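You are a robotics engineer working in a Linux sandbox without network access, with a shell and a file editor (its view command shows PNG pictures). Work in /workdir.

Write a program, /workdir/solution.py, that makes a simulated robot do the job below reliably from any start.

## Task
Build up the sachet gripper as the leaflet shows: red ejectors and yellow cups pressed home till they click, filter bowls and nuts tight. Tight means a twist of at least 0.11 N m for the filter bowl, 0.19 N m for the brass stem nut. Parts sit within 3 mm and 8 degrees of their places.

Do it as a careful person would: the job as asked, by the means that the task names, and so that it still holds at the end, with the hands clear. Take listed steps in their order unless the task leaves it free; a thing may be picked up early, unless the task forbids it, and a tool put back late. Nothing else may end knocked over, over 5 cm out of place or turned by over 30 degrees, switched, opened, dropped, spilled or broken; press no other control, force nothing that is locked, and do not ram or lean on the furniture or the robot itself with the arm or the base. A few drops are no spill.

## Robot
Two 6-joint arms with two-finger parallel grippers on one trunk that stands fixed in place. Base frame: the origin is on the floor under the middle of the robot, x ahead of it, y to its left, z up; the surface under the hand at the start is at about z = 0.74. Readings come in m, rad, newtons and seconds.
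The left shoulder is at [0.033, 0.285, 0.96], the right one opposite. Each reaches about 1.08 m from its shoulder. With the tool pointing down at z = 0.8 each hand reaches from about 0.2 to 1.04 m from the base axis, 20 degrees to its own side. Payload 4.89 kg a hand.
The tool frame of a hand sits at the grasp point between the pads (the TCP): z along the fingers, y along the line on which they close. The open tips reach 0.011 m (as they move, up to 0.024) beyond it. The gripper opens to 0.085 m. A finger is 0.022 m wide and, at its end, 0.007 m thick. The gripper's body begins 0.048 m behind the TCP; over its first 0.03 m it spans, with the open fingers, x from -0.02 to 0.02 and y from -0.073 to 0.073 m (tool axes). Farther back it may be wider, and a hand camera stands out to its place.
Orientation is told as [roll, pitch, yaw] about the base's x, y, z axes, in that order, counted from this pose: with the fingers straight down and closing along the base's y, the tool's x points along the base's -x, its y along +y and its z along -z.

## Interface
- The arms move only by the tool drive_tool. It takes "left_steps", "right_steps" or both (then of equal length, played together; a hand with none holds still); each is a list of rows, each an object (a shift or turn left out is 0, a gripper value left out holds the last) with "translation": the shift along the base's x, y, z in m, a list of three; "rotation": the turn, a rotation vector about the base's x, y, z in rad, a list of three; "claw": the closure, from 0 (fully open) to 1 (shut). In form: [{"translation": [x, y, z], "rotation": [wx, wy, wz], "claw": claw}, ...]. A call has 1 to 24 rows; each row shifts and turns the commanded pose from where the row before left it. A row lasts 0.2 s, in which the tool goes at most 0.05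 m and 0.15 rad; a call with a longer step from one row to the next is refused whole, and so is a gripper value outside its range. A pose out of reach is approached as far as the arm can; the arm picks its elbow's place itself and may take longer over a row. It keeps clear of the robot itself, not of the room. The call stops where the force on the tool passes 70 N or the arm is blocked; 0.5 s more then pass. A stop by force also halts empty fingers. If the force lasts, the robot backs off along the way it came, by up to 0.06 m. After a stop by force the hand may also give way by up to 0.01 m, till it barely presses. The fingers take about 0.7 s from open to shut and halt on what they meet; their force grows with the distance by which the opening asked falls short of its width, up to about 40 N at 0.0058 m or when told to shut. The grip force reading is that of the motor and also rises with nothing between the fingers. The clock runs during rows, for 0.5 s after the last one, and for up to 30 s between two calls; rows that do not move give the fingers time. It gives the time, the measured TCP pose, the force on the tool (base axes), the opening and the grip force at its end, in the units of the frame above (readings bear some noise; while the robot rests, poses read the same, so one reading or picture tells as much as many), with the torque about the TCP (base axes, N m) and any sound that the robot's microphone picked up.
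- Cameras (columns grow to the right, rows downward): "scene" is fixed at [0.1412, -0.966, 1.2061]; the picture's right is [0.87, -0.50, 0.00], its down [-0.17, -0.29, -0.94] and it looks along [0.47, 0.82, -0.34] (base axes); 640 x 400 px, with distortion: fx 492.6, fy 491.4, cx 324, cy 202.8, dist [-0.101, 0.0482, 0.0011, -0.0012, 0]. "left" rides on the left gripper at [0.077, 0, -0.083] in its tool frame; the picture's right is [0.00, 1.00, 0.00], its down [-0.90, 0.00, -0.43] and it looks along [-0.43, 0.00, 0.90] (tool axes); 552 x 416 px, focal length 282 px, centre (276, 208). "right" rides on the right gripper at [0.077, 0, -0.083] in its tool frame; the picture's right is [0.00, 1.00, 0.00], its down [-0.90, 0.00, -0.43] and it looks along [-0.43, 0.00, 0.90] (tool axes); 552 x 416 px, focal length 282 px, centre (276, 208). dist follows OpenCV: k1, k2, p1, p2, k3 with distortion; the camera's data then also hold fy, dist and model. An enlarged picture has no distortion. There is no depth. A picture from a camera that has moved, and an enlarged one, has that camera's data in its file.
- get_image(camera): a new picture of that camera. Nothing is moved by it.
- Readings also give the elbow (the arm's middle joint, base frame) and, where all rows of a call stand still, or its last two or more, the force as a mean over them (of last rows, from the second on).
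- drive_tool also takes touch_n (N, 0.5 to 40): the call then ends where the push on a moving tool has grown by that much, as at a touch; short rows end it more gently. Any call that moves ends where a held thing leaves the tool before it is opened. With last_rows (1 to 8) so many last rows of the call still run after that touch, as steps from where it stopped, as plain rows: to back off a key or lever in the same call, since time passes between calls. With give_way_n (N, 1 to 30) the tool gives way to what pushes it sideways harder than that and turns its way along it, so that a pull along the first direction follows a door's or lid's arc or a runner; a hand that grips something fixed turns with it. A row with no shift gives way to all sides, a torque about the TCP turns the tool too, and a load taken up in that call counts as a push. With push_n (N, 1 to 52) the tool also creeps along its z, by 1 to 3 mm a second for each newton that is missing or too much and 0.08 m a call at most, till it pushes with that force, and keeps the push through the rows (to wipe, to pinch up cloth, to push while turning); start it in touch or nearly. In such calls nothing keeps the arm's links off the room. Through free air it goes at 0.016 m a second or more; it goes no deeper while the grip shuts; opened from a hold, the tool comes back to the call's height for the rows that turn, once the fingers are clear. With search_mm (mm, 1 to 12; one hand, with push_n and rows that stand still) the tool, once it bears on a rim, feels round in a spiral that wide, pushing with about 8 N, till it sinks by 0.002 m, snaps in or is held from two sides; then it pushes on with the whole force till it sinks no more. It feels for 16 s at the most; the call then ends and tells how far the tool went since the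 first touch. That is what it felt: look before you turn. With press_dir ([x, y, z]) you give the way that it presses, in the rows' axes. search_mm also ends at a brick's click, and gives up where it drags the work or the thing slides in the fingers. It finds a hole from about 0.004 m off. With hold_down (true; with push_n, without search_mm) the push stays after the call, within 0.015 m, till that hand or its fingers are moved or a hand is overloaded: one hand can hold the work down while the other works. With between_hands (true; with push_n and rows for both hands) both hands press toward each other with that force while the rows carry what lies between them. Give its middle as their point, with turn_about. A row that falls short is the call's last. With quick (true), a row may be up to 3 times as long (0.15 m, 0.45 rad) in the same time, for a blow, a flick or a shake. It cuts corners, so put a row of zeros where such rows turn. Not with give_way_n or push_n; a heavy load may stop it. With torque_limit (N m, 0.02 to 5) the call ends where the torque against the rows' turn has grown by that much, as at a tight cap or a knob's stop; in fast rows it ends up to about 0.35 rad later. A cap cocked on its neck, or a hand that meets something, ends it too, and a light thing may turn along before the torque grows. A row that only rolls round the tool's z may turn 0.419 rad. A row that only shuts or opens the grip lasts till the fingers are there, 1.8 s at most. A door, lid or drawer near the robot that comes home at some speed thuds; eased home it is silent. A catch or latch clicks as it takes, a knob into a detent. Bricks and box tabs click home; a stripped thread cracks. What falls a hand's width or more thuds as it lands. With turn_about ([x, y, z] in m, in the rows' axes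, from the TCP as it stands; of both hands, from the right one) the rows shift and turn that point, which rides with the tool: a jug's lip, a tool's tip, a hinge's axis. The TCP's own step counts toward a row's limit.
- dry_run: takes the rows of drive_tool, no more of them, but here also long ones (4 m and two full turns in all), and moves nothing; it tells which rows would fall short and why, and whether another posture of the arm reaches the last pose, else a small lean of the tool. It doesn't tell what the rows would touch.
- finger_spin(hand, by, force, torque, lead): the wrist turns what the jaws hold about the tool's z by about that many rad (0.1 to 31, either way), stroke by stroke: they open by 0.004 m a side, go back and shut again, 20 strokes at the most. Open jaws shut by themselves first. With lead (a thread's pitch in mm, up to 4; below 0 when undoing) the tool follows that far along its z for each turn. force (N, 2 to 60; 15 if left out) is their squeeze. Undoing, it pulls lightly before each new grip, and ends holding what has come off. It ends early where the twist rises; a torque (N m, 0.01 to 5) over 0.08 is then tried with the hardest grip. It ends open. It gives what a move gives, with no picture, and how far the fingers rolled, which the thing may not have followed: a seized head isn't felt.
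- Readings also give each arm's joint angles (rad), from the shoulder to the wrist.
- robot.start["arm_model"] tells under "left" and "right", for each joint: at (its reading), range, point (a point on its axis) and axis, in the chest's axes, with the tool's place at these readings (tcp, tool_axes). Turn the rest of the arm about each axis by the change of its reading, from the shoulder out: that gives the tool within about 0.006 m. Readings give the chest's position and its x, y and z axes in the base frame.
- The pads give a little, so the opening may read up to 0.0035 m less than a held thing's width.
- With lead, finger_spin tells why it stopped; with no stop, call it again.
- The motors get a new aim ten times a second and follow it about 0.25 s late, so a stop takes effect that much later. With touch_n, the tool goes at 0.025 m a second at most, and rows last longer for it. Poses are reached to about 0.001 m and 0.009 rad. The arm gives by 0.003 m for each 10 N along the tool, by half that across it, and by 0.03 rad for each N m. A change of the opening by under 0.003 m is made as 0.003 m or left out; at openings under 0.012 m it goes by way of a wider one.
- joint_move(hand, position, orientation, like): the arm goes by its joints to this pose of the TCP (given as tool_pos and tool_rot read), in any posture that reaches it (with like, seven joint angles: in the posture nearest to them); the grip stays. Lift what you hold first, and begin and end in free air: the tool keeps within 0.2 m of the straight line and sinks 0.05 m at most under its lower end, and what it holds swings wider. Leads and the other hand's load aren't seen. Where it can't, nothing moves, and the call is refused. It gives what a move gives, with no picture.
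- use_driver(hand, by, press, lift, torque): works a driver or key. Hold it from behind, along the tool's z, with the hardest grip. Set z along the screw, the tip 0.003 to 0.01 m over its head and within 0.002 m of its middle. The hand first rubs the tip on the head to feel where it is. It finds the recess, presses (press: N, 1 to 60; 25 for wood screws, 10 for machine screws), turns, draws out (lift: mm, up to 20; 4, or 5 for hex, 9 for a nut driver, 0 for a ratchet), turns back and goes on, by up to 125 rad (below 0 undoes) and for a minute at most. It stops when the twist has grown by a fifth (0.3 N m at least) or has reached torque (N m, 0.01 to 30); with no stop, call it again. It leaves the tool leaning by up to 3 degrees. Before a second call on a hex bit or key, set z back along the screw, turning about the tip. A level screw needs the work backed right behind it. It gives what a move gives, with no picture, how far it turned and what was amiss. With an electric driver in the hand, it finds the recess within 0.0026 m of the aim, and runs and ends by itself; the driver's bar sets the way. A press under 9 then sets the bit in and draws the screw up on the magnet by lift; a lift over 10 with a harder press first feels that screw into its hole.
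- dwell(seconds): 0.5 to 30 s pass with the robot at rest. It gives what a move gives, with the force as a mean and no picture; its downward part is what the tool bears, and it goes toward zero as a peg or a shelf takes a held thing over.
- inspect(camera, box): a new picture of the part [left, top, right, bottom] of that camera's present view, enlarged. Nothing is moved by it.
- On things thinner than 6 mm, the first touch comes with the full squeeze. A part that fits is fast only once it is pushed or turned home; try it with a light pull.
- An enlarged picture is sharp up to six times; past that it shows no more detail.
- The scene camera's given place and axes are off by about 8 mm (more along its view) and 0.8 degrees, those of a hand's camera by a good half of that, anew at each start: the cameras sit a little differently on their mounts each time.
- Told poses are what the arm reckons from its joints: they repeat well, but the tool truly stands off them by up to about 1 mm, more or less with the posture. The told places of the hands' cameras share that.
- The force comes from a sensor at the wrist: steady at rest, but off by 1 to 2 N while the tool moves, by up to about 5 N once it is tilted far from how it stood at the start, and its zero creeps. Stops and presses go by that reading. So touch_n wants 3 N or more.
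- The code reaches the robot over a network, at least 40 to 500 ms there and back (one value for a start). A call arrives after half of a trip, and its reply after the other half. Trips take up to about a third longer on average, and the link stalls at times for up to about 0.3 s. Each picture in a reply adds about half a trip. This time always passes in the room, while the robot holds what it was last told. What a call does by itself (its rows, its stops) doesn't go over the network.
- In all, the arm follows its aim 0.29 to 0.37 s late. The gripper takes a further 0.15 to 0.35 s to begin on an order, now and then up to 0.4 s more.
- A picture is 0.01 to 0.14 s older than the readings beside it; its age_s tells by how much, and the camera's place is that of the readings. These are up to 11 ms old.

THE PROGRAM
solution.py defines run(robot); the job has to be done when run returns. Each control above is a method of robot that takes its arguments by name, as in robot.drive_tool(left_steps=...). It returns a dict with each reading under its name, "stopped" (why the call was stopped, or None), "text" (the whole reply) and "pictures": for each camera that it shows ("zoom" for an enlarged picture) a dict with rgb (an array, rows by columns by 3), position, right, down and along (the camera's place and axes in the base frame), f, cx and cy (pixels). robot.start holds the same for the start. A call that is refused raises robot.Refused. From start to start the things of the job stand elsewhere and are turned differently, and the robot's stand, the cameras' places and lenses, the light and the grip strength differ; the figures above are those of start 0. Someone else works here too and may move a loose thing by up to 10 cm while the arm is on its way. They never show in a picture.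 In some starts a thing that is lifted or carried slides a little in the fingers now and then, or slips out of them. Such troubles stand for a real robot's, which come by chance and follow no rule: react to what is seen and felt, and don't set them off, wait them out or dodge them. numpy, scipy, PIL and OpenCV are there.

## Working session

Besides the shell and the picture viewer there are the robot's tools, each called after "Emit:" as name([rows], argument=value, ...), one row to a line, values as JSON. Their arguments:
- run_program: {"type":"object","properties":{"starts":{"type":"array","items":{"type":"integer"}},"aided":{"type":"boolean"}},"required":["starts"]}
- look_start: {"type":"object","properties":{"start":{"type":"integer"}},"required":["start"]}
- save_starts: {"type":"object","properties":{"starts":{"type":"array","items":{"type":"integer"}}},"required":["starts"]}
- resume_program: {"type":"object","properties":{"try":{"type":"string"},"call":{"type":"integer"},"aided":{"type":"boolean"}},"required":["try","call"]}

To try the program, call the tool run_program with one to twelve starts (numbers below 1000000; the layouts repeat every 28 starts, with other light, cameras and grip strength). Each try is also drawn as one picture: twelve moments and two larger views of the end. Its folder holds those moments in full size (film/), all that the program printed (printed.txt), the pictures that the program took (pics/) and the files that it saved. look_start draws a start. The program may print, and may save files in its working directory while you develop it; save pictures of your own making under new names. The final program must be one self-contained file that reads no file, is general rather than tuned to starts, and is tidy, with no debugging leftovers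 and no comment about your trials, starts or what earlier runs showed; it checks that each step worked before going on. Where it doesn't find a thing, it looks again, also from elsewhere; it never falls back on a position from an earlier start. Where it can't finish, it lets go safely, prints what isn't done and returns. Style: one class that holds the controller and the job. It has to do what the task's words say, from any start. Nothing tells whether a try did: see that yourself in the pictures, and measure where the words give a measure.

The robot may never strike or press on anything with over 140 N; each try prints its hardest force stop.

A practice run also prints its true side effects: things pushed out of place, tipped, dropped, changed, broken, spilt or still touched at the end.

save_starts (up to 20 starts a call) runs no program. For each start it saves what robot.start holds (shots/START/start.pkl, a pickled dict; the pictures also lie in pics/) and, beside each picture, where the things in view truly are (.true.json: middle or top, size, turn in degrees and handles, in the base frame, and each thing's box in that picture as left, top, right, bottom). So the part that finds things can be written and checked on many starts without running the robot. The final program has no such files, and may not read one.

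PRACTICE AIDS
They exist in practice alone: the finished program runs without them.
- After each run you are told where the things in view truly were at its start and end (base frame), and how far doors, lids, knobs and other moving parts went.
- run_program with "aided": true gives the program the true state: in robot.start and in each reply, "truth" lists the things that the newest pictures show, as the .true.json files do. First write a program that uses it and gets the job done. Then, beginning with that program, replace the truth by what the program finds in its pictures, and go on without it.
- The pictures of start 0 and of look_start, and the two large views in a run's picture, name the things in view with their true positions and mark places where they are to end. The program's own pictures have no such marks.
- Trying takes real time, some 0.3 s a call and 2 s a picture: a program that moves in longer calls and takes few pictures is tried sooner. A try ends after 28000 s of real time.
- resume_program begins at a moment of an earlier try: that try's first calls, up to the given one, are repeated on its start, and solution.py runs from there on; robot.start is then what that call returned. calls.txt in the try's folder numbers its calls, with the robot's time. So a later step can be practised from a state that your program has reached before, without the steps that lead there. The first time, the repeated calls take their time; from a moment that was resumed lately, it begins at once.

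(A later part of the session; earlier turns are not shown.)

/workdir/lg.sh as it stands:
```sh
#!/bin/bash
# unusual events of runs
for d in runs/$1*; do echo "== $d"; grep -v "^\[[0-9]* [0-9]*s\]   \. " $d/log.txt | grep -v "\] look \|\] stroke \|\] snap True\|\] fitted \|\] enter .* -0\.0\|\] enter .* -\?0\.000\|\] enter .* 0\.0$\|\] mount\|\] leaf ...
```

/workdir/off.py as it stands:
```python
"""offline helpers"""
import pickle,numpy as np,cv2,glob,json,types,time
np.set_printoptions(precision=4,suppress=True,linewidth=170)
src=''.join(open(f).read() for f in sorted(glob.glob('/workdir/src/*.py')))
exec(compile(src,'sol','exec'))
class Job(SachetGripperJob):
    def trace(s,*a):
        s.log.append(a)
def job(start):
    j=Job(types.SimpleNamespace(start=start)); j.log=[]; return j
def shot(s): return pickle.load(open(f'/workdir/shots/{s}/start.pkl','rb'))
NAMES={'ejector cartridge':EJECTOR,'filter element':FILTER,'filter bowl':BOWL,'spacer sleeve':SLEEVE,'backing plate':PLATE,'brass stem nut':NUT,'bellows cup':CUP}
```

```bash
cd /workdir; cat src/g_job.py dev.py x_inj.py
```

```text
    # ------------------------------------------------------- taking and carrying

    def look_at(self, hand, part):
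        """Checks a part in a close picture and, if it stands, measures it again."""
        view = self.close_up(hand, self.body(part))
        if self.upright(part) and abs(self.pitch[hand]) < 0.45:
            seen = self.measure(view, part, self.hidden(view, part.foot[2]))
            self.trace("look", view, seen, seen.foot - part.foot)
            if seen.quality > 0.5 and seen.cover > 0.3 and seen.shift < 0.005:
                part.foot, part.axes = seen.foot, seen.axes
                return True
        return part.examined and not self.is_gone(view, part)

    def close_on(self, hand, part, grasp):
        """Goes down to a part and shuts the fingers; True if they hold its width."""
        before = part.axes
        if not (self.travel(hand, np.r_[grasp.ready[:2], max(HOVER, grasp.ready[2])],
                            grasp.yaw, grasp.pitch, grasp.gap)
                and not self.move(hand, grasp.ready, touch_n=8) and self.look_at(hand, part)):
            return False
        aim = part.foot + grasp.offset
        yaw = grasp.yaw + Rotation.from_matrix(part.axes @ before.T).as_rotvec()[2]
        if self.move(hand, aim, yaw=yaw, step=0.01, touch_n=6):
            if np.linalg.norm(self.tcp(hand) - aim) > 0.002:
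                return False
            self.move(hand, self.tcp(hand) - 0.0015 * self.axes(hand)[:, 2])
        self.drive(hand, [self.claw(0)])
        if abs(self.gap(hand) - grasp.width) < 0.003:
            return True
        self.drive(hand, [self.claw(grasp.gap)])
        return False

    def pick(self, hand, part, grasp):
        """Looks at a part from above, takes it and lifts it clear; False if that failed."""
        self.travel(hand, self.within_reach(hand, np.r_[part.foot[:2], HOVER + 0.01]), grasp.yaw,
                    gap=OPEN)
        part.worth = 0.0
        self.note(self.photograph(hand))
        part.doubt |= part.worth == 0 and not part.examined
        if part.doubt or not any(other is part for other in self.loose):
            return False
        grasp = self.plan_grasp(hand, part)
        self.trace("grasp", hand, part, grasp)
        if grasp is None:
            return False
        if not self.close_on(hand, part, grasp):
            self.withdraw(hand)
            part.doubt = True
            part.tried.append(grasp)
            return False
        self.forget(part)
        at, axes = self.tcp(hand), self.axes(hand)
        foot = (part.foot - at) @ axes - [0, (self.middle(part) - at) @ axes[:, 1], 0]
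        hangs = foot[2] if grasp.lean is None else np.linalg.norm(self.body(part) - at, axis=1).max()
        self.load = SimpleNamespace(hand=hand, kind=part.kind, foot=foot, axes=axes.T @ part.axes,
                                    width=self.gap(hand), lean=grasp.lean, level=CLEAR + hangs,
                                    clicked=False)
        shift = self.way_out(hand, part)
        if shift.any():
            self.move(hand, at + 0.002 * UP, at + 0.002 * UP + shift, step=0.005, touch_n=10)
        if self.lift():
            return True
        self.leave(part)
        return False

    def lift(self):
        """Raises the load, off the block with no more than a light pull; False if it holds fast."""
        hand = self.load.hand
        gently = {"touch_n": 15} if self.height() > -0.02 else {}
        return not self.move(hand, np.r_[self.tcp(hand)[:2], self.load.level], step=0.03, **gently)

    def way_out(self, hand, part):
        """The shift that brings a part, and the fingers on it, out from under the block's edge."""
        pads = np.array(list(product((-PAD, PAD), (-1, 1), self.tip(0) - np.array([0, 0.03]))))
        pads[:, 1] *= self.gap(hand) / 2 + 0.008
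        points = np.vstack([self.shell(part), pads @ self.axes(hand).T + self.tcp(hand)])
        points = points[points[:, 2] < DECK - 0.005]
        if self.block_distance(hand, points).min(initial=1) > 0.004:
            return np.zeros(3)
        others = KDTree(self.shell(self.fixtures(hand)[1], *self.loose)[:, :2])
        shifts = [length * self.turn(angle)[:, 0] for length in np.arange(0.005, 0.1, 0.005)
                  for angle in np.arange(16) * np.pi / 8]
        return min((shift for shift in shifts
                    if self.block_distance(hand, points + shift).min() > 0.005),
                   key=lambda shift: np.linalg.norm(shift) + 10 * sum(
                       max(0.003 - others.query((points + share * shift)[:, :2])[0].min(), 0)
                       for share in (0.5, 1)), default=np.zeros(3))

    def carried(self):
        """The load's foot."""
        return self.tcp(self.load.hand) + self.axes(self.load.hand) @ self.load.foot

    def hand_for(self, foot, yaw):
        """The TCP that puts the load's foot there, at the tool's present pitch."""
        return foot - self.turn(yaw, self.pitch[self.load.hand]) @ DOWN @ self.load.foot

    def bring(self, foot, yaw, **options):
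        return self.move(self.load.hand, self.hand_for(foot, yaw), yaw=yaw, **options)

    def carry(self, foot, yaw, pitch=0.0):
        """Takes the load to above a place; True if it got there."""
        point = foot - self.turn(yaw, pitch) @ DOWN @ self.load.foot
        return self.travel(self.load.hand, np.r_[point[:2], self.load.level], yaw, pitch)

    def let_go(self):
        load, self.load = self.load, None
        self.drive(load.hand, [self.claw(load.width + 0.01)])
        self.withdraw(load.hand)

    def leave(self, part):
        """Lets go of the load about where that part is, to have a good look at it later."""
        self.let_go()
        part.doubt, part.sure = True, 1.0
        self.loose.append(part)

    def withdraw(self, hand):
        """Backs out of whatever may be overhead, then rises."""
        at, along = self.tcp(hand), self.axes(hand)[:, 2]
        if self.pitch[hand] and at[2] < DECK + 0.025:
            self.move(hand, at + along * (DECK + 0.025 - at[2]) / along[2], step=0.03)
        if at[2] < HOVER:
            self.move(hand, np.r_[self.tcp(hand)[:2], HOVER])

    def set_down(self, index):
        """Puts the load on a free spot of the bench, the better way up, to be taken afresh."""
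        load = self.load
        pitch = load.lean or 0.0
        part, yaw = self.plan_rest(index, pitch)
        self.trace("rest", part, yaw, pitch)
        self.carry(part.foot, yaw, pitch)
        self.bring(part.foot + 0.008 * UP, yaw, touch_n=6)
        self.bring(part.foot - 0.005 * UP, yaw, step=0.002, touch_n=3.5)
        part.foot[:2] = self.carried()[:2]
        self.let_go()
        part = self.righted(part)
        part.sure, part.examined = 1.0, part.kind is PLATE
        self.loose.append(part)

    # ------------------------------------------------------------------ fitting

    def height(self):
        """The load's foot above the deck."""
        return self.carried()[2] - DECK

    def press(self, force, rows, **options):
        self.drive(self.load.hand, [{}] * rows, push_n=force, **options)

    def enter(self, place, yaw):
        """Lowers the load into or onto its counterpart, feeling for the way where it bears."""
        kind = self.load.kind
        snaps = kind.rest > kind.seat and not kind.lead
        above = np.r_[place[:2], DECK + kind.entry + 0.005]
        if self.bring(above, yaw, touch_n=5):
            return False
        if np.linalg.norm(self.carried()[:2] - place[:2]) > 0.0005:
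            self.bring(above, yaw)
        # What stays a little high after feeling round has slid down in the fingers.
        for width, leeway in zip((0, 3, 5), (-0.001, -0.001, 0.004) if snaps else (0.002, 0.006, 0.006)):
            if width:
                self.press(9, 3, search_mm=width)
                place = self.carried()
            self.bring(np.r_[place[:2], DECK + kind.rest - 0.004], yaw, step=0.005, touch_n=4)
            if snaps:
                self.press(12, 6)
            self.trace("enter", kind.name, round(self.height() - kind.rest, 4))
            if self.height() < kind.rest + leeway:
                return True
        return False

    def snap_home(self):
        for force in (27, 32, 38):
            if not self.load.clicked:
                self.press(force, 8)
        self.trace("snap", self.load.clicked, round(self.height() - self.load.kind.seat, 4))
        return self.load.clicked

    def screw_home(self, place):
        """Runs the load down its thread in long strokes, then tightens it slowly.

        If it jams on the way or never gets tight, it is unscrewed again.
        """
        hand, kind = self.load.hand, self.load.kind
        width, grip = 2 * kind.radius, self.tcp(hand)[2] - self.carried()[2]
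        free_run = (kind.rest - kind.seat) / kind.lead * 2 * np.pi
        top = self.heading(hand, place) + WRIST

        def stroke(yaw, angle, turned, gap, step=0.41, **options):
            """Grips afresh at that yaw and turns; gives how far, and whether the torque rose."""
            self.roll(hand, yaw - self.yaw(hand), 0.41, [self.claw(width + 0.008)])
            level = DECK + kind.rest - kind.lead * np.clip(turned, 0, free_run) / (2 * np.pi)
            square = Rotation.from_matrix(self.turn(yaw) @ DOWN @ self.axes(hand).T)
            self.drive(hand, [{"translation": (np.r_[place[:2], level + grip] - self.tcp(hand)).tolist(),
                               "rotation": square.as_rotvec().tolist()}, self.claw(gap)])
            stopped = self.roll(hand, -angle, step, **options)
            return turned + yaw - self.yaw(hand), "torque" in (stopped or "")

        turned, tight = 0.0, False
        for _ in range(int(free_run / (2 * WRIST)) + 5):
            pushing = {"push_n": 4} if turned == 0 else {}
            turned, seated = stroke(top, 2 * WRIST, turned, width - 0.0035, torque_limit=0.08, **pushing)
            self.trace("stroke", round(turned, 2), round(free_run, 2))
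            if seated:
                turned, tight = stroke(min(self.yaw(hand) + 1.5, top), 1.4, turned, 0, 0.06,
                                       torque_limit=kind.torque)
                if tight:
                    break
        if tight and turned > free_run - 2 * np.pi:
            return True
        turned = min(turned, free_run)
        for _ in range(int(turned / (2 * WRIST)) + 2):
            turned, _ = stroke(top - 2 * WRIST, -2 * WRIST, turned, 0)
        return False

    def deliver(self, index):
        """Makes the load fast at its station or, failing that, puts it down for another try."""
        hand, kind = self.load.hand, self.load.kind
        goal = self.station(hand, kind, index)
        yaw = self.plan_fitting(goal) if self.load.lean is None else None
        if yaw is None:
            self.set_down(index)
        elif (self.carry(goal.foot, yaw) and self.enter(goal.foot, yaw)
              and (self.screw_home(goal.foot) if kind.lead
                   else kind.rest == kind.seat or self.snap_home())):
            self.let_go()
            view = self.close_up(hand, self.body(goal))
            seen = self.measure(view, goal, self.fingers(view))
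            self.trace("fitted", view, seen, seen.foot - goal.foot)
            if seen.cover > 0.35:
                self.done.append((kind, index))
            else:
                self.search(kind, goal.foot)
        else:
            self.misses[hand, kind, index] += 1
            if self.lift():
                self.set_down(index)
            else:
                self.leave(goal)

    # ------------------------------------------------------------------ the job

    def missing(self, kind):
        return [index for index in ((0,) if kind is PLATE else (-1, 0, 1))
                if (kind, index) not in self.done]

    def viewpoints(self, near):
        """Places and yaws to look from: round a point, under the block's edge, over the bench."""
        site = self.site("right")
        for yaw in () if near is None else (0.0, 2.1, -2.1):
            yield np.r_[near[:2], 1.03], yaw
        sweep = [site[:2] + offset for offset in ((0.1, 0), (0.1, 0.3), (-0.18, 0.3), (-0.18, 0),
                                                  (-0.18, -0.35), (0.1, -0.35))]
        for spot in sweep:
            yield np.r_[spot, 1.05], 0.0
        for x, y in ((0.16, -0.14), (0, -0.25), (-0.18, -0.08), (-0.18, 0.08), (0, 0.25), (0.16, 0.14)):
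            yield self.on_block(site, [x, y, HOVER - DECK]), site[2] + np.arctan2(-y / 2, -x)
        for yaw, spot in product((1.57, -1.57), sweep):
            yield np.r_[spot, 1.0], yaw

    def search(self, kind, near=None):
        """Looks round till one more part of that kind is found; False if none is."""
        rejected = [np.zeros(3)]
        for point, yaw in self.viewpoints(near):
            hand = self.nearer_hand(point)
            self.travel(hand, self.within_reach(hand, point), yaw, gap=OPEN)
            view = self.photograph(hand)
            self.note(view)
            guesses = [part for part in self.parts(kind) if part.doubt] + sorted(
                self.strays(view, kind), key=lambda part: -part.sure)
            self.trace("guesses", view.id, *guesses)
            for guess in guesses[:3]:
                point = self.middle(guess)
                if np.linalg.norm((rejected - point)[:, :2], axis=1).min() > 0.015:
                    if self.examine(guess):
                        return True
                    rejected.append(point)
        return False

    def count_seated(self, kind):
        """Takes a part that was found at home, right down on its seat, as fitted."""
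        for part, index in product(self.parts(kind), self.missing(kind)):
            goal = self.station("right", kind, index)
            if (not part.doubt and self.upright(part)
                    and np.linalg.norm(part.foot - goal.foot) < 0.003):
                self.forget(part)
                self.done.append((kind, index))

    def advance(self, kind):
        """One move toward having all parts of that kind fitted."""
        parts = self.parts(kind)[:len(self.missing(kind))]
        if not parts:
            if not (self.search(kind) or self.search(kind)):
                raise self.GiveUp(f"no further {kind.name} was found")
        elif parts[-1].doubt:
            self.examine(next(part for part in parts if part.doubt))
        else:
            part, index, hand, grasp = self.choose(parts, self.missing(kind))
            try:
                if grasp is None:
                    part.doubt = True
                elif self.pick(hand, part, grasp):
                    self.deliver(index)
            except self.Dropped:
                self.trace("dropped")
                near = self.carried()
                self.let_go()
                self.search(kind, near)
        self.count_seated(kind)

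    def retire(self):
        """Lowers what is still held till it bears, lets it go, and takes the arm away."""
        if self.load is not None:
            hand, sink = self.load.hand, self.carried()[2] - BENCH
            with suppress(self.Dropped):
                self.move(hand, self.tcp(hand) - sink * UP, touch_n=4)
            self.let_go()
        if self.active is not None:
            self.withdraw(self.active)
            self.park(self.active)

    def run(self):
        try:
            self.survey()
            for kind in STEPS:
                fruitless = 0
                while self.missing(kind):
                    count = len(self.done)
                    self.advance(kind)
                    fruitless = 0 if len(self.done) > count else fruitless + 1
                    if fruitless > 24:
                        raise self.GiveUp(f"a {kind.name} could not be fitted")
        except (self.GiveUp, self.robot.Refused) as reason:
            print(f"Stopped: {reason}. Not fitted:", ", ".join(
                f"{len(self.missing(kind))} x {kind.name}" for kind in STEPS if self.missing(kind)))
        with suppress(self.robot.Refused):
            self.retire()


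def run(robot):
    SachetGripperJob(robot).run()


# ---- practice-only tracing ----
import pickle, time, traceback
np.set_printoptions(precision=4, suppress=True, linewidth=200)
class Spy:
    def __init__(s, robot, say):
        s.r = robot; s.start = robot.start; s.Refused = robot.Refused; s.say = say; s.n = 0
    def __getattr__(s, name):
        def f(**k):
            r = getattr(s.r, name)(**k); s.n += 1
            if 'time' in r:
                h = 'left' if 'left_steps' in k or k.get('hand') == 'left' else 'right'
                o = {a: b for a, b in k.items() if not a.endswith('_steps')}
                extra = [l for l in r['text'].split('\n') if not l.startswith(('time', 'left_', 'right_', 'chest', 'left joints', 'right joints'))]
                s.say(f"  . {h[0]} n={len(k.get(h+'_steps',[]))} {o or ''} p={r[h+'_tool_pos']} r={r[h+'_tool_rot']} F={r[h+'_wrist_force']} Mz={r[h+'_moment'][2]} g={r[h+'_finger_gap']}/{r[h+'_gripper_force']} {'; '.join(extra)[:230]}")
            return r
        return f
class Dev(SachetGripperJob):
    def __init__(s, robot):
        s.out = open('log.txt', 'w'); s.saved = []; s.t0 = time.time()
        super().__init__(Spy(robot, s.say))
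    def say(s, t):
        s.out.write(f"[{s.robot.n} {s.state['time']:.0f}s] {t}\n"); s.out.flush()
    def view(s, hand, picture):
        v = super().view(hand, picture); v.id = None
        if picture is not s.robot.start['pictures'][hand] or s.robot.n == 0:
            v.id = len(s.saved)
            s.saved.append(dict(hand=hand, n=s.robot.n, png=cv2.imencode('.jpg', picture['rgb'], [1, 97])[1], pic={k: x for k, x in picture.items() if k != 'rgb'},
                                tcp=v.tcp, axes=v.axes, gap=v.gap, done=[(STEPS.index(k), i) for k, i in s.done], tags=[],
                                loose=[dict(vars(p), kind=STEPS.index(p.kind), tried=[]) for p in s.loose]))
        return v
    def trace(s, tag, *a):
        if tag == 'candidate': return
        def show(x):
            if isinstance(x, SimpleNamespace):
                if hasattr(x, 'rgb'): return f'v{x.id}'
                return '{' + ' '.join(f"{k}={v.name if k=='kind' else np.round(v,4) if isinstance(v,(float,np.ndarray)) else v}" for k, v in vars(x).items()
                                      if k in ('kind', 'foot', 'quality', 'cover', 'spill', 'shown', 'sure', 'cost', 'room', 'yaw', 'pitch', 'gap', 'lean', 'doubt')) + '}'
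            return str(np.round(x, 4) if isinstance(x, float) else x)
        if a and isinstance(a[0], SimpleNamespace) and hasattr(a[0], 'rgb') and a[0].id is not None:
            o = a[1]
            s.saved[a[0].id]['tags'].append(dict(tag=tag, kind=STEPS.index(o.kind), foot=o.foot.copy(), axes=o.axes.copy(), rest=a[2:]))
        s.say(tag + ' ' + ' '.join(show(x) for x in a))
    def survey(s):
        super().survey()
        s.say('loose ' + '; '.join(f"{p.kind.name[:9]} {p.foot[:2].round(3)} {p.sure:.2f}" for p in s.loose))
        s.say(f'leaflet {s.leaflet[[0,-1]].ravel() if len(s.leaflet) else None}')
def run(robot):
    j = Dev(robot)
    try: TEST(j)
    except Exception: j.say(traceback.format_exc()); print('CRASH')
    j.say(f'real {time.time()-j.t0:.0f}')
    pickle.dump(dict(views=j.saved, mount=j.mount, tint=j.tint, sites=j.sites, leaflet=j.leaflet, bare=j.bare), open('views.pkl', 'wb'))
    print('done', len(j.done))
def TEST(j): j.run()
NM={'ejector cartridge':EJECTOR,'filter element':FILTER,'filter bowl':BOWL,'spacer sleeve':SLEEVE,'backing plate':PLATE,'brass stem nut':NUT,'bellows cup':CUP}
P_DROP, P_SLIDE = 0.36, 0.1
class Inj(Dev):
    def __init__(s, robot):
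        super().__init__(robot); s.rng=np.random.default_rng(int(abs(robot.start['left_tool_pos'][0])*1e6)+SEED); s.plan=None; s.drops=Counter()
    def tell(s, tag, kind):
        t=s.robot.r.get_image(camera='scene').get('truth') or []
        if isinstance(t,dict): t=t.get('things',t)
        s.say(f"{tag} {kind.name}: "+' '.join(f"{np.round(x['centre'],3)}/{x.get('tilt')}" for x in t if NM.get(x['name']) is kind))
    def lift(s):
        if not hasattr(s.load,'marked'):
            s.load.marked=True; u=s.rng.random(); kind=s.load.kind
            p=(0.7 if kind is PLATE else P_DROP)*(1 if s.drops[kind]==0 else 0.5 if s.drops[kind]==1 else 0)
            s.plan=s.rng.choice(['lift','carry','carry','carry','descent'],p=[0.25,0.22,0.22,0.21,0.1]) if u<p else None
            if u>1-P_SLIDE and s.load.lean is None:
                d=np.array([s.rng.uniform(-0.003,0.003),0,-s.rng.uniform(0,0.006)]); s.load.foot=s.load.foot+d; s.say(f'SLIDE {d}')
        return super().lift()
    def drive(s, hand, rows, **o):
        if s.load is not None and s.plan and 'translation' in rows[0] and 'push_n' not in o:
            t=np.sum([r.get('translation',[0,0,0]) for r in rows],0)
            phase='lift' if t[2]>0.05 else 'descent' if t[2]<-0.015 else 'carry' if np.hypot(*t[:2])>0.03 else None
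            if phase==s.plan:
                s.plan=None; kind=s.load.kind; s.drops[kind]+=1; rows=rows[:20]
                n=len(rows); k=int(s.rng.integers(0,n+1)) if phase!='carry' or s.rng.random()<0.6 else max(n-int(s.rng.integers(2,5)),0)
                k=min(k,n); rows=[dict(r) for r in rows[:k+3]]; rows+=[{} for _ in range(k+3-len(rows))]
                rows[k].update(s.claw(s.load.width+0.012))
                s.state.update(s.robot.drive_tool(**{hand+'_steps':rows})); s.robot.dwell(seconds=1.5)
                s.tell(f'DROP {phase} {k}/{n} at {s.tcp(hand)}',kind); raise s.Dropped
        if s.load is None: s.plan=None
        return super().drive(hand, rows, **o)
    def advance(s, kind):
        s.rounds=getattr(s,'rounds',Counter()); key=(kind,len(s.done)); s.rounds[key]+=1
        try:
            if s.rounds[key]>14: raise s.GiveUp('rounds')
            super().advance(kind)
        except s.GiveUp as e:
            s.tell(f'FAIL {e}',kind); print('FAIL',kind.name,e); s.retire()
            s.done+=[(kind,i) for i in s.missing(kind)]
SEED=0
Dev=Inj
```

```bash
cd /workdir; cat rv.py; ./lg.sh 015_start112 220 | head -120
```

```text
"""offline replay of the views of a run"""
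from off import *
def load(run):
    d=pickle.load(open((glob.glob(f'/workdir/runs/{run}/views.pkl') or glob.glob(f'/workdir/runs/{run}*/views.pkl'))[0],'rb'))
    j=job(shot(0)); j.mount=d['mount']; j.tint=d['tint']; j.sites=d['sites']; j.leaflet=d['leaflet']
    j.d=d
    if 'bare' in d: j.bare=d['bare']
    return j
def getview(j,i):
    s=j.d['views'][i]; rgb=cv2.imdecode(s['png'],1); pic=dict(s['pic'],rgb=rgb)
    v=j.view(s['hand'],pic); v.tcp=s['tcp']; v.axes=s['axes']; v.gap=s['gap']; v.tags=s['tags']; v.n=s['n']; v.id=i
    j.done=[(STEPS[k],x) for k,x in s['done']]
    if 'loose' in s: j.loose=[SimpleNamespace(**dict(p,kind=STEPS[p['kind']])) for p in s['loose']]
    return v
def draw(j,v,solids,col=(255,0,255),im=None):
    im=v.picture['rgb'].copy() if im is None else im
    for s in solids:
        cv2.polylines(im,[cv2.convexHull((j.project(v,s)*8).astype(np.int32))],True,col,1,cv2.LINE_AA,3)
    return im
def sheet(ims,cols,out,scale=1.0):
    ims=[cv2.resize(i,(int(552*scale),int(416*scale)),interpolation=cv2.INTER_AREA) for i in ims]
    while len(ims)%cols: ims.append(np.zeros_like(ims[0]))
    cv2.imwrite(out,np.vstack([np.hstack(ims[i:i+cols]) for i in range(0,len(ims),cols)])[...,::-1])
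if __name__=='__main__':
    import sys
    j=load(sys.argv[1]); ims=[]
    for i in sys.argv[4:]:
        v=getview(j,int(i)); im=v.picture['rgb'].copy(); cv2.putText(im,f'v{i}',(4,22),0,0.8,(255,255,0),2); ims.append(im)
    sheet(ims,int(sys.argv[2]),'pics/m.png',float(sys.argv[3]))
def drops(pat='013'):
    import os
    for d in sorted(glob.glob(f'/workdir/runs/{pat}*')):
        if os.path.exists(d+'/drops.pkl'):
            j=load(d.split('/')[-1])
            for r in pickle.load(open(d+'/drops.pkl','rb')): yield j,d[-2:],r
def crop(j,v,c,half,size=200,im=None):
    u=j.project(v,np.array(c)); s=int(2*half/j.pixel_size(v,np.array(c)))
    return cv2.resize(cv2.getRectSubPix(v.picture['rgb'] if im is None else im,(s,s),tuple(map(float,u))),(size,size),interpolation=cv2.INTER_AREA)
def tiles(T,cols,out='/workdir/pics/m.png'):
    T=list(T)
    while len(T)%cols: T.append(np.zeros_like(T[0]))
    cv2.imwrite(out,np.vstack([np.hstack(T[i:i+cols]) for i in range(0,len(T),cols)])[...,::-1])
== runs/015_start112
[69 89s] DROP carry 2/3 at [ 0.6287 -0.2352  0.9304] ejector: [0.691 0.222 0.758]/0 [ 0.679 -0.286  0.748]/90 [0.574 0.056 0.758]/0
[69 89s] dropped 
[74 101s] guesses 23 {kind=ejector foot=[ 0.6645 -0.2815  0.74  ] doubt=True sure=0.9141} {kind=ejector foot=[ 0.6709 -0.284   0.73  ] doubt=True sure=0.7088}
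[80 110s] locate ejector 4.2283 0.9517 -1.1232
[80 110s] examined {kind=ejector foot=[ 0.6957 -0.2913  0.748 ] doubt=False sure=1.0} [-0.9615  0.2748  0.    ]
[119 190s] grasp right {kind=ejector foot=[ 0.6957 -0.2913  0.748 ] doubt=False sure=1.0} {cost=10.1056 yaw=1.2924 pitch=-0.2 lean=0.0 gap=0.054}
[125 204s] rest {kind=ejector foot=[ 0.79  -0.348  0.748] doubt=False sure=0.0} 1.5708 0.0
[127 206s] DROP carry 2/3 at [ 0.7718 -0.3565  0.9196] ejector: [ 0.628 -0.065  0.797]/1 [ 0.823 -0.367  0.748]/90 [ 0.628 -0.15   0.797]/1
[127 206s] dropped 
[131 213s] guesses 35 {kind=ejector foot=[ 0.8107 -0.3691  0.74  ] doubt=True sure=0.8148} {kind=ejector foot=[ 0.8167 -0.37    0.73  ] doubt=True sure=0.7057}
[137 226s] locate ejector 4.1638 0.9504 -0.991
[137 226s] examined {kind=ejector foot=[ 0.8406 -0.3621  0.748 ] doubt=False sure=1.0} [-0.9494 -0.3141  0.    ]
[139 233s] grasp right {kind=ejector foot=[ 0.8406 -0.3621  0.748 ] doubt=False sure=1.0} {cost=8.0001 yaw=0.3195 pitch=0.0 lean=0.0 gap=0.034}
[145 246s] rest {kind=ejector foot=[ 0.7886 -0.3651  0.7481] doubt=False sure=0.0} 0.3927 0.0
[157 270s] locate ejector 4.0165 0.9504 -1.0583
[157 270s] examined {kind=ejector foot=[ 0.7876 -0.3603  0.748 ] doubt=False sure=1.0} [-0.9232 -0.3843  0.    ]
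[159 277s] grasp right {kind=ejector foot=[ 0.7876 -0.3603  0.748 ] doubt=False sure=1.0} {cost=4.4302 yaw=0.3944 pitch=-0.58 lean=0.99 gap=0.034}
[166 293s] rest {kind=ejector foot=[ 0.772 -0.372  0.74 ] doubt=False sure=0.0} 1.5708 0.99
[188 338s] enter ejector 0.002
[222 396s] DROP descent 0/2 at [ 0.6697 -0.0644  0.8524] filter element: [ 0.645 -0.134  0.801]/90 [ 0.67  -0.15   0.813]/0 [0.746 0.083 0.758]/0
[222 396s] dropped 
[227 404s] guesses 54 {kind=filter element foot=[ 0.6452 -0.1335  0.783 ] doubt=True sure=0.9879} {kind=filter element foot=[1.0251 0.0659 0.728 ] doubt=True sure=0.7711} {kind=filter element foot=[ 0.5721 -0.2078  0.783
[233 416s] locate filter element 1.7394 0.7359 -0.9927
[233 416s] examined {kind=filter element foot=[ 0.6606 -0.1443  0.8025] doubt=False sure=1.0} [-0.8125  0.5829  0.    ]
[255 453s] locate filter element 1.7672 0.7369 -0.9954
[255 453s] examined {kind=filter element foot=[ 0.6604 -0.1452  0.801 ] doubt=False sure=1.0} [-0.7946  0.6071  0.    ]
[261 463s] locate filter element 1.7251 0.7292 -0.9688
[261 463s] examined {kind=filter element foot=[ 0.6608 -0.1448  0.8028] doubt=False sure=1.0} [-0.8089  0.588   0.    ]
[267 473s] locate filter element 1.7271 0.727 -0.9953
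[267 473s] examined {kind=filter element foot=[ 0.6603 -0.1453  0.801 ] doubt=False sure=1.0} [-0.7911  0.6117  0.    ]
[273 484s] locate filter element 1.698 0.725 -0.9901
[273 484s] examined {kind=filter element foot=[ 0.6606 -0.1445  0.8027] doubt=False sure=1.0} [-0.8105  0.5858  0.    ]
[279 494s] locate filter element 1.7153 0.7302 -0.9912
[279 494s] examined {kind=filter element foot=[ 0.661  -0.1441  0.8029] doubt=False sure=1.0} [-0.8198  0.5727  0.    ]
[285 505s] locate filter element 1.718 0.7409 -0.9876
[285 505s] examined {kind=filter element foot=[ 0.6611 -0.1443  0.8029] doubt=False sure=1.0} [-0.8192  0.5735  0.    ]
[291 515s] locate filter element 1.7593 0.7414 -0.9891
[291 515s] examined {kind=filter element foot=[ 0.6608 -0.1446  0.8023] doubt=False sure=1.0} [-0.8082  0.5888  0.    ]
[291 515s] FAIL rounds filter element: [ 0.645 -0.134  0.801]/90 [ 0.67  -0.15   0.813]/0 [ 0.67  -0.066  0.813]/0
[335 614s] locate filter bowl 0.193 0.4564 -0.7812
[342 629s] SLIDE [-0.0018  0.     -0.0018]
[346 637s] enter filter bowl 0.0051
[348 655s] enter filter bowl 0.0017
[369 706s] guesses 93
[372 714s] guesses 94
[374 717s] guesses 95 {kind=filter bowl foot=[ 0.5413 -0.1424  0.74  ] doubt=True sure=0.7707} {kind=filter bowl foot=[ 0.5525 -0.1656  0.7295] doubt=True sure=0.6895}
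[381 728s] locate filter bowl 1.6309 0.8961 -1.3949
[381 728s] examined {kind=filter bowl foot=[ 0.5423 -0.1415  0.74  ] doubt=False sure=1.0} [0. 0. 1.]
[453 876s] enter spacer sleeve 0.0367
[468 905s] DROP lift 1/5 at [ 0.5793 -0.3746  0.883 ] backing plate: [ 0.579 -0.374  0.756]/0
[468 905s] dropped 
[473 912s] guesses 113 {kind=backing plate foot=[ 0.5795 -0.3741  0.752 ] doubt=True sure=0.962} {kind=backing plate foot=[ 0.5785 -0.3769  0.753 ] doubt=True sure=0.9069}
[479 924s] locate backing plate 12.7679 0.9821 -0.8095
[479 924s] examined {kind=backing plate foot=[ 0.5789 -0.3743  0.752 ] doubt=False sure=1.0} [0. 0. 1.]
[504 965s] DROP carry 1/3 at [ 0.5863 -0.2351  0.9134] stem nut: [ 0.728 -0.272  0.747]/0 [ 0.475 -0.202  0.747]/0
[504 965s] dropped 
[509 974s] guesses 122 {kind=stem nut foot=[ 0.4736 -0.3087  0.74  ] doubt=True sure=1.0} {kind=stem nut foot=[ 0.4735 -0.3081  0.746 ] doubt=True sure=0.8968}
[515 985s] locate stem nut 1.584 0.8555 -0.9998
[515 985s] examined {kind=stem nut foot=[ 0.4729 -0.3085  0.74  ] doubt=False sure=1.0} [0. 0. 1.]
[561 1110s] SLIDE [-0.0022  0.     -0.0032]
[566 1120s] enter stem nut 0.0035
[568 1126s] enter stem nut 0.0032
[640 1331s] SLIDE [-0.0008  0.     -0.0032]
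[686 1409s] real 2042
```

```bash
cd /workdir; for s in 113 114; do ./lg.sh 015_start$s 190 | grep -v "locate\|guesses"; done
```

```text
== runs/015_start113
[104 162s] DROP lift 3/5 at [0.279  0.1873 0.9301] ejector: [0.528 0.035 0.797]/1 [0.244 0.176 0.748]/90 [ 0.528 -0.135  0.797]/0
[104 162s] dropped 
[114 181s] examined {kind=ejector foot=[0.2611 0.1816 0.748 ] doubt=False sure=1.0} [-0.9527 -0.3038  0.    ]
[116 189s] grasp left {kind=ejector foot=[0.2611 0.1816 0.748 ] doubt=False sure=1.0} {cost=4.7485 yaw=0.3087 pitch=-0.58 lean=0.99 gap=0.034}
[133 221s] examined {kind=ejector foot=[0.2661 0.1676 0.748 ] doubt=False sure=1.0} [-0.9517 -0.3071  0.    ]
[135 225s] grasp left {kind=ejector foot=[0.2661 0.1676 0.748 ] doubt=False sure=1.0} {cost=5.4479 yaw=-2.8295 pitch=0.99 lean=-0.58 gap=0.034}
[152 257s] examined {kind=ejector foot=[0.2661 0.1676 0.748 ] doubt=False sure=1.0} [-0.9505 -0.3109  0.    ]
[154 262s] grasp left {kind=ejector foot=[0.2661 0.1676 0.748 ] doubt=False sure=1.0} {cost=8.0 yaw=0.3161 pitch=0.0 lean=0.0 gap=0.034}
[160 276s] rest {kind=ejector foot=[0.238 0.132 0.748] doubt=False sure=0.0} 0.0 0.0
[162 279s] DROP carry 1/3 at [0.2133 0.132  0.9214] ejector: [0.528 0.035 0.797]/1 [0.183 0.131 0.748]/90 [ 0.528 -0.135  0.797]/0
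[162 279s] dropped 
[172 297s] examined {kind=ejector foot=[0.1654 0.1301 0.748 ] doubt=False sure=1.0} [1.     0.0048 0.    ]
[174 306s] grasp left {kind=ejector foot=[0.1654 0.1301 0.748 ] doubt=False sure=1.0} {cost=5.4646 yaw=0.0048 pitch=0.99 lean=-0.58 gap=0.034}
[181 324s] rest {kind=ejector foot=[0.2439 0.1081 0.74  ] doubt=False sure=0.0} -0.0 -0.58
[213 388s] examined {kind=filter element foot=[0.6952 0.238  0.74  ] doubt=False sure=1.0} [0. 0. 1.]
[223 406s] DROP carry 3/7 at [0.5835 0.0746 0.9271] filter element: [0.695 0.238 0.758]/0 [ 0.723 -0.07   0.758]/0 [0.595 0.145 0.746]/90
[223 406s] dropped 
[233 428s] examined {kind=filter element foot=[0.5891 0.1285 0.746 ] doubt=False sure=1.0} [0.3966 0.918  0.    ]
[257 478s] DROP carry 4/4 at [ 0.5698 -0.1355  0.9278] filter element: [ 0.57  -0.05   0.813]/0 [ 0.591 -0.158  0.746]/90 [0.595 0.145 0.746]/90
[257 478s] dropped 
[291 557s] examined {kind=filter element foot=[ 0.5759 -0.1648  0.7449] doubt=False sure=1.0} [0.8755 0.4831 0.    ]
[293 562s] grasp right {kind=filter element foot=[ 0.5759 -0.1648  0.7449] doubt=False sure=1.0} {cost=14.0443 yaw=-1.0666 pitch=0.99 lean=0.0 gap=0.054}
[301 585s] rest {kind=filter element foot=[ 0.5153 -0.3068  0.7461] doubt=False sure=0.0} -1.1781 0.0
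[314 613s] examined {kind=filter element foot=[ 0.5172 -0.3079  0.746 ] doubt=False sure=1.0} [0.9233 0.3841 0.    ]
[316 619s] grasp right {kind=filter element foot=[ 0.5172 -0.3079  0.746 ] doubt=False sure=1.0} {cost=4.9103 yaw=0.3942 pitch=-0.58 lean=0.99 gap=0.03}
[323 635s] rest {kind=filter element foot=[ 0.5079 -0.228   0.776 ] doubt=False sure=0.0} -0.7854 0.99
[344 683s] enter filter element 0.0094
[351 697s] grasp right {kind=filter element foot=[0.5891 0.1285 0.746 ] doubt=False sure=1.0} {cost=16.6176 yaw=-1.9786 pitch=0.2 lean=0.2 gap=0.03}
[365 726s] examined {kind=filter element foot=[0.5896 0.1286 0.746 ] doubt=False sure=1.0} [0.388  0.9217 0.    ]
[367 732s] grasp left {kind=filter element foot=[0.5896 0.1286 0.746 ] doubt=False sure=1.0} {cost=17.7757 yaw=-0.3984 pitch=-0.2 lean=0.0 gap=0.054}
[380 758s] examined {kind=filter element foot=[0.59  0.128 0.746] doubt=False sure=1.0} [0.3849 0.923  0.    ]
[384 770s] grasp right {kind=filter element foot=[0.59  0.128 0.746] doubt=False sure=1.0} {cost=17.8553 yaw=2.7465 pitch=0.2 lean=0.0 gap=0.054}
[399 804s] examined {kind=filter element foot=[0.5906 0.1285 0.746 ] doubt=False sure=1.0} [0.3684 0.9297 0.    ]
[401 807s] grasp left {kind=filter element foot=[0.5906 0.1285 0.746 ] doubt=False sure=1.0} {cost=22.0145 yaw=-1.948 pitch=0.2 lean=0.2 gap=0.03}
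[414 831s] examined {kind=filter element foot=[0.5902 0.1285 0.746 ] doubt=False sure=1.0} [0.3745 0.9272 0.    ]
[418 844s] grasp right {kind=filter element foot=[0.5902 0.1285 0.746 ] doubt=False sure=1.0} {cost=22.6747 yaw=2.7578 pitch=0.2 lean=0.0 gap=0.054}
[424 858s] rest {kind=filter element foot=[0.4291 0.1874 0.746 ] doubt=False sure=0.0} 2.7489 0.0
[438 892s] examined {kind=filter element foot=[0.4327 0.1848 0.746 ] doubt=False sure=1.0} [0.3727 0.928  0.    ]
[440 895s] grasp left {kind=filter element foot=[0.4327 0.1848 0.746 ] doubt=False sure=1.0} {cost=4.9113 yaw=-1.9527 pitch=-0.58 lean=0.99 gap=0.03}
[447 912s] rest {kind=filter element foot=[0.4121 0.228  0.74  ] doubt=False sure=0.0} -1.9635 0.99
[463 946s] SLIDE [ 0.0023  0.     -0.0036]
[467 956s] enter filter element 0.0141
[469 961s] enter filter element 0.0038
[483 985s] enter filter bowl 0.0023
[571 1222s] DROP carry 8/11 at [ 0.4869 -0.0507  0.9154] spacer sleeve: [ 0.216 -0.005  0.75 ]/90 [ 0.422 -0.075  0.751]/0 [0.549 0.07  0.751]/0
[571 1222s] dropped 
[583 1246s] examined {kind=spacer sleeve foot=[ 0.2157 -0.0168  0.75  ] doubt=False sure=1.0} [0.0121 0.9999 0.    ]
[600 1287s] grasp left {kind=spacer sleeve foot=[0.5495 0.0693 0.74  ] doubt=False sure=1.0} {cost=4.4567 yaw=-1.5708 pitch=-0.4 lean=-0.4 gap=0.038}
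[607 1306s] rest {kind=spacer sleeve foot=[0.436 0.132 0.74 ] doubt=False sure=0.0} -1.5708 -0.4
[630 1351s] grasp left {kind=spacer sleeve foot=[ 0.2157 -0.0168  0.75  ] doubt=False sure=1.0} {cost=4.7452 yaw=-1.5829 pitch=-0.58 lean=0.99 gap=0.038}
[647 1382s] examined {kind=spacer sleeve foot=[ 0.2156 -0.0241  0.7488] doubt=False sure=1.0} [0.0494 0.9988 0.    ]
[649 1386s] grasp left {kind=spacer sleeve foot=[ 0.2156 -0.0241  0.7488] doubt=False sure=1.0} {cost=4.5824 yaw=1.5214 pitch=-0.58 lean=0.99 gap=0.038}
[666 1417s] examined {kind=spacer sleeve foot=[ 0.2154 -0.0239  0.75  ] doubt=False sure=1.0} [0.0476 0.9989 0.    ]
[668 1422s] grasp left {kind=spacer sleeve foot=[ 0.2154 -0.0239  0.75  ] doubt=False sure=1.0} {cost=5.9331 yaw=-1.6184 pitch=0.99 lean=-0.58 gap=0.038}
[679 1441s] examined {kind=spacer sleeve foot=[ 0.2156 -0.0239  0.75  ] doubt=False sure=1.0} [0.0405 0.9992 0.    ]
[681 1444s] grasp left {kind=spacer sleeve foot=[ 0.2156 -0.0239  0.75  ] doubt=False sure=1.0} {cost=8.2297 yaw=1.5303 pitch=0.0 lean=0.0 gap=0.038}
[687 1458s] rest {kind=spacer sleeve foot=[ 0.22  -0.023  0.75 ] doubt=False sure=0.0} 1.5708 0.0
[699 1481s] examined {kind=spacer sleeve foot=[ 0.2199 -0.0224  0.75  ] doubt=False sure=1.0} [-0.0026  1.      0.    ]
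[701 1486s] grasp left {kind=spacer sleeve foot=[ 0.2199 -0.0224  0.75  ] doubt=False sure=1.0} {cost=4.5351 yaw=-1.5681 pitch=-0.58 lean=0.99 gap=0.038}
[708 1502s] rest {kind=spacer sleeve foot=[ 0.268 -0.012  0.74 ] doubt=False sure=0.0} -1.5708 0.99
[727 1539s] DROP lift 0/5 at [ 0.2674 -0.0118  0.857 ] spacer sleeve: [ 0.259 -0.002  0.75 ]/90 [ 0.486 -0.135  0.806]/0 [0.486 0.035 0.806]/0
[727 1539s] dropped 
[738 1559s] examined {kind=spacer sleeve foot=[ 0.2658 -0.0107  0.7486] doubt=False sure=1.0} [-0.6548  0.7558  0.    ]
[742 1574s] grasp right {kind=spacer sleeve foot=[ 0.2658 -0.0107  0.7486] doubt=False sure=1.0} {cost=4.31 yaw=2.2847 pitch=-0.58 lean=0.99 gap=0.038}
[765 1617s] examined {kind=spacer sleeve foot=[ 0.2327 -0.0685  0.7483] doubt=False sure=1.0} [-0.693   0.7209  0.    ]
[768 1626s] grasp right {kind=spacer sleeve foot=[ 0.2327 -0.0685  0.7483] doubt=False sure=1.0} {cost=4.8007 yaw=-0.8051 pitch=-0.58 lean=0.99 gap=0.038}
[785 1656s] examined {kind=spacer sleeve foot=[ 0.2326 -0.0689  0.7481] doubt=False sure=1.0} [-0.677  0.736  0.   ]
[785 1656s] FAIL rounds spacer sleeve: [ 0.225 -0.062  0.75 ]/90 [ 0.486 -0.135  0.806]/0 [0.486 0.035 0.806]/0
[793 1676s] examined {kind=backing plate foot=[ 0.4366 -0.2912  0.752 ] doubt=False sure=1.0} [0. 0. 1.]
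[803 1694s] DROP carry 3/6 at [ 0.4859 -0.0486  0.9088] backing plate: [ 0.415 -0.137  0.744]/180
[803 1694s] dropped 
[814 1716s] examined {kind=backing plate foot=[ 0.4157 -0.1366  0.74  ] doubt=False sure=1.0} [0. 0. 1.]
[839 1762s] DROP carry 2/4 at [ 0.4866 -0.1341  0.9136] stem nut: [ 0.692 -0.143  0.747]/0 [ 0.535 -0.139  0.747]/0
[839 1762s] dropped 
[966 2062s] DROP lift 1/5 at [ 0.6929 -0.1418  0.8847] stem nut: [ 0.692 -0.143  0.747]/0
[966 2062s] dropped 
[977 2083s] examined {kind=stem nut foot=[ 0.693  -0.1415  0.74  ] doubt=False sure=1.0} [0. 0. 1.]
[1167 2502s] FAIL no further stem nut was found stem nut: [ 0.486 -0.05   0.832]/0
[1175 2521s] SLIDE [-0.      0.     -0.0032]
[1180 2530s] enter cup 0.003
[1230 2625s] real 3418
== runs/015_start114
[66 112s] SLIDE [ 0.0003  0.     -0.0037]
[71 124s] enter ejector 0.0056
[103 195s] SLIDE [ 0.0028  0.     -0.0039]
[109 209s] enter ejector 0.0079
[127 250s] DROP carry 7/9 at [ 0.6696 -0.1338  0.9282] filter element: [0.746 0.298 0.758]/0 [ 0.653 -0.092  0.813]/0 [0.748 0.337 0.758]/0
[127 250s] dropped 
[261 563s] examined {kind=filter element foot=[ 0.6519 -0.0746  0.7999] doubt=False sure=1.0} [ 0.0239 -0.5269  0.8496]
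[263 567s] grasp right {kind=filter element foot=[ 0.6519 -0.0746  0.7999] doubt=False sure=1.0} {cost=3.0002 yaw=-1.5255 pitch=0.0 lean=-0.5556 gap=0.03}
[270 579s] DROP lift 1/3 at [ 0.6521 -0.084   0.9268] filter element: [0.746 0.298 0.758]/0 [ 0.654 -0.092  0.813]/0 [0.748 0.337 0.758]/0
[270 579s] dropped 
[280 603s] examined {kind=filter element foot=[ 0.6536 -0.0743  0.7994] doubt=False sure=1.0} [ 0.0048 -0.5154  0.857 ]
[282 607s] grasp right {kind=filter element foot=[ 0.6536 -0.0743  0.7994] doubt=False sure=1.0} {cost=3.0003 yaw=1.5801 pitch=0.0 lean=0.5414 gap=0.03}
[288 622s] rest {kind=filter element foot=[ 0.46  -0.084  0.74 ] doubt=False sure=0.0} 1.5708 0.5414
[298 645s] grasp right {kind=filter element foot=[ 0.4581 -0.0908  0.74  ] doubt=False sure=0.615} {cost=3.6038 yaw=1.7453 pitch=0.0 lean=0.0 gap=0.03}
[309 669s] examined {kind=filter element foot=[ 0.4593 -0.1133  0.746 ] doubt=False sure=1.0} [-0.0493  0.9988  0.    ]
[336 732s] enter filter element 0.0093
[343 746s] grasp left {kind=filter element foot=[ 0.4593 -0.1133  0.746 ] doubt=False sure=1.0} {cost=4.91 yaw=1.6201 pitch=-0.58 lean=0.99 gap=0.03}
[350 764s] rest {kind=filter element foot=[ 0.412 -0.036  0.776] doubt=False sure=0.0} 1.5708 0.99
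[382 835s] DROP lift 2/5 at [0.7196 0.0695 0.9425] filter bowl: [0.7   0.085 0.755]/90 [0.806 0.082 0.765]/0
[382 835s] dropped 
[391 853s] examined {kind=filter bowl foot=[0.7193 0.0698 0.7545] doubt=False sure=1.0} [-0.8367  0.5476  0.    ]
[402 879s] DROP descent 2/2 at [ 0.669  -0.1363  0.893 ] filter bowl: [0.7   0.085 0.755]/90 [0.806 0.082 0.765]/0
[402 879s] dropped 
[415 911s] examined {kind=filter bowl foot=[ 0.6698 -0.1349  0.8017] doubt=False sure=1.0} [-0.0257 -0.2934  0.9556]
[417 917s] grasp right {kind=filter bowl foot=[ 0.6698 -0.1349  0.8017] doubt=False sure=1.0} {cost=3.0006 yaw=1.4833 pitch=0.0 lean=0.2989 gap=0.047}
[423 932s] rest {kind=filter bowl foot=[ 0.7719 -0.0119  0.74  ] doubt=False sure=0.0} 1.5708 0.2989
[494 1129s] grasp left {kind=filter bowl foot=[0.7193 0.0698 0.7545] doubt=False sure=1.0} {cost=9.8671 yaw=-2.1503 pitch=-0.2 lean=0.0 gap=0.068}
[500 1145s] rest {kind=filter bowl foot=[0.7657 0.0904 0.7545] doubt=False sure=0.0} -2.3562 0.0
[512 1174s] examined {kind=filter bowl foot=[0.7586 0.0835 0.7545] doubt=False sure=1.0} [-0.7104  0.7038  0.    ]
[514 1182s] grasp left {kind=filter bowl foot=[0.7586 0.0835 0.7545] doubt=False sure=1.0} {cost=4.3682 yaw=-0.7807 pitch=-0.58 lean=0.99 gap=0.047}
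[521 1200s] rest {kind=filter bowl foot=[0.7481 0.1081 0.7401] doubt=False sure=0.0} 1.1781 0.99
[578 1341s] examined {kind=spacer sleeve foot=[0.555  0.0669 0.7416] doubt=False sure=1.0} [0. 0. 1.]
[585 1361s] SLIDE [ 0.0011  0.     -0.0028]
[589 1369s] enter spacer sleeve 0.0409
[591 1375s] enter spacer sleeve 0.0027
[610 1416s] grasp left {kind=spacer sleeve foot=[0.555  0.0669 0.7416] doubt=False sure=1.0} {cost=3.9364 yaw=-0.1745 pitch=-0.4 lean=-0.4 gap=0.038}
[616 1433s] rest {kind=spacer sleeve foot=[0.484 0.036 0.74 ] doubt=False sure=0.0} 0.0 -0.4
[631 1466s] DROP lift 1/5 at [0.4868 0.0358 0.8865] spacer sleeve: [0.586 0.035 0.806]/0 [0.49  0.03  0.751]/0 [ 0.586 -0.135  0.806]/0
[631 1466s] dropped 
[642 1490s] examined {kind=spacer sleeve foot=[0.4885 0.0297 0.74  ] doubt=False sure=1.0} [0. 0. 1.]
[651 1509s] DROP lift 4/5 at [0.4888 0.0298 0.9157] spacer sleeve: [0.586 0.035 0.806]/0 [0.491 0.031 0.751]/0 [ 0.586 -0.135  0.806]/0
[651 1509s] dropped 
[661 1533s] examined {kind=spacer sleeve foot=[0.4896 0.0299 0.74  ] doubt=False sure=1.0} [0. 0. 1.]
[686 1592s] SLIDE [ 0.0028  0.     -0.0004]
[691 1601s] enter backing plate 0.0375
[706 1634s] DROP carry 3/5 at [0.5862 0.0348 0.913 ] stem nut: [0.624 0.011 0.802]/0 [ 0.716 -0.249  0.747]/0
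[706 1634s] dropped 
[717 1659s] examined {kind=stem nut foot=[0.6238 0.0107 0.795 ] doubt=False sure=1.0} [0. 0. 1.]
[800 1923s] examined {kind=stem nut foot=[0.6237 0.0108 0.795 ] doubt=False sure=1.0} [0. 0. 1.]
[806 1941s] examined {kind=stem nut foot=[0.624  0.0106 0.795 ] doubt=False sure=1.0} [0. 0. 1.]
[812 1960s] examined {kind=stem nut foot=[0.6238 0.0108 0.795 ] doubt=False sure=1.0} [0. 0. 1.]
[818 1978s] examined {kind=stem nut foot=[0.6239 0.0111 0.795 ] doubt=False sure=1.0} [0. 0. 1.]
[824 1996s] examined {kind=stem nut foot=[0.6237 0.011  0.795 ] doubt=False sure=1.0} [0. 0. 1.]
[830 2015s] examined {kind=stem nut foot=[0.6238 0.0109 0.795 ] doubt=False sure=1.0} [0. 0. 1.]
[836 2033s] examined {kind=stem nut foot=[0.6237 0.011  0.795 ] doubt=False sure=1.0} [0. 0. 1.]
[836 2033s] FAIL rounds stem nut: [0.624 0.011 0.802]/0 [ 0.586 -0.05   0.832]/0
[845 2060s] SLIDE [-0.0028  0.     -0.0037]
[851 2072s] enter cup 0.0057
[899 2170s] real 2863
```

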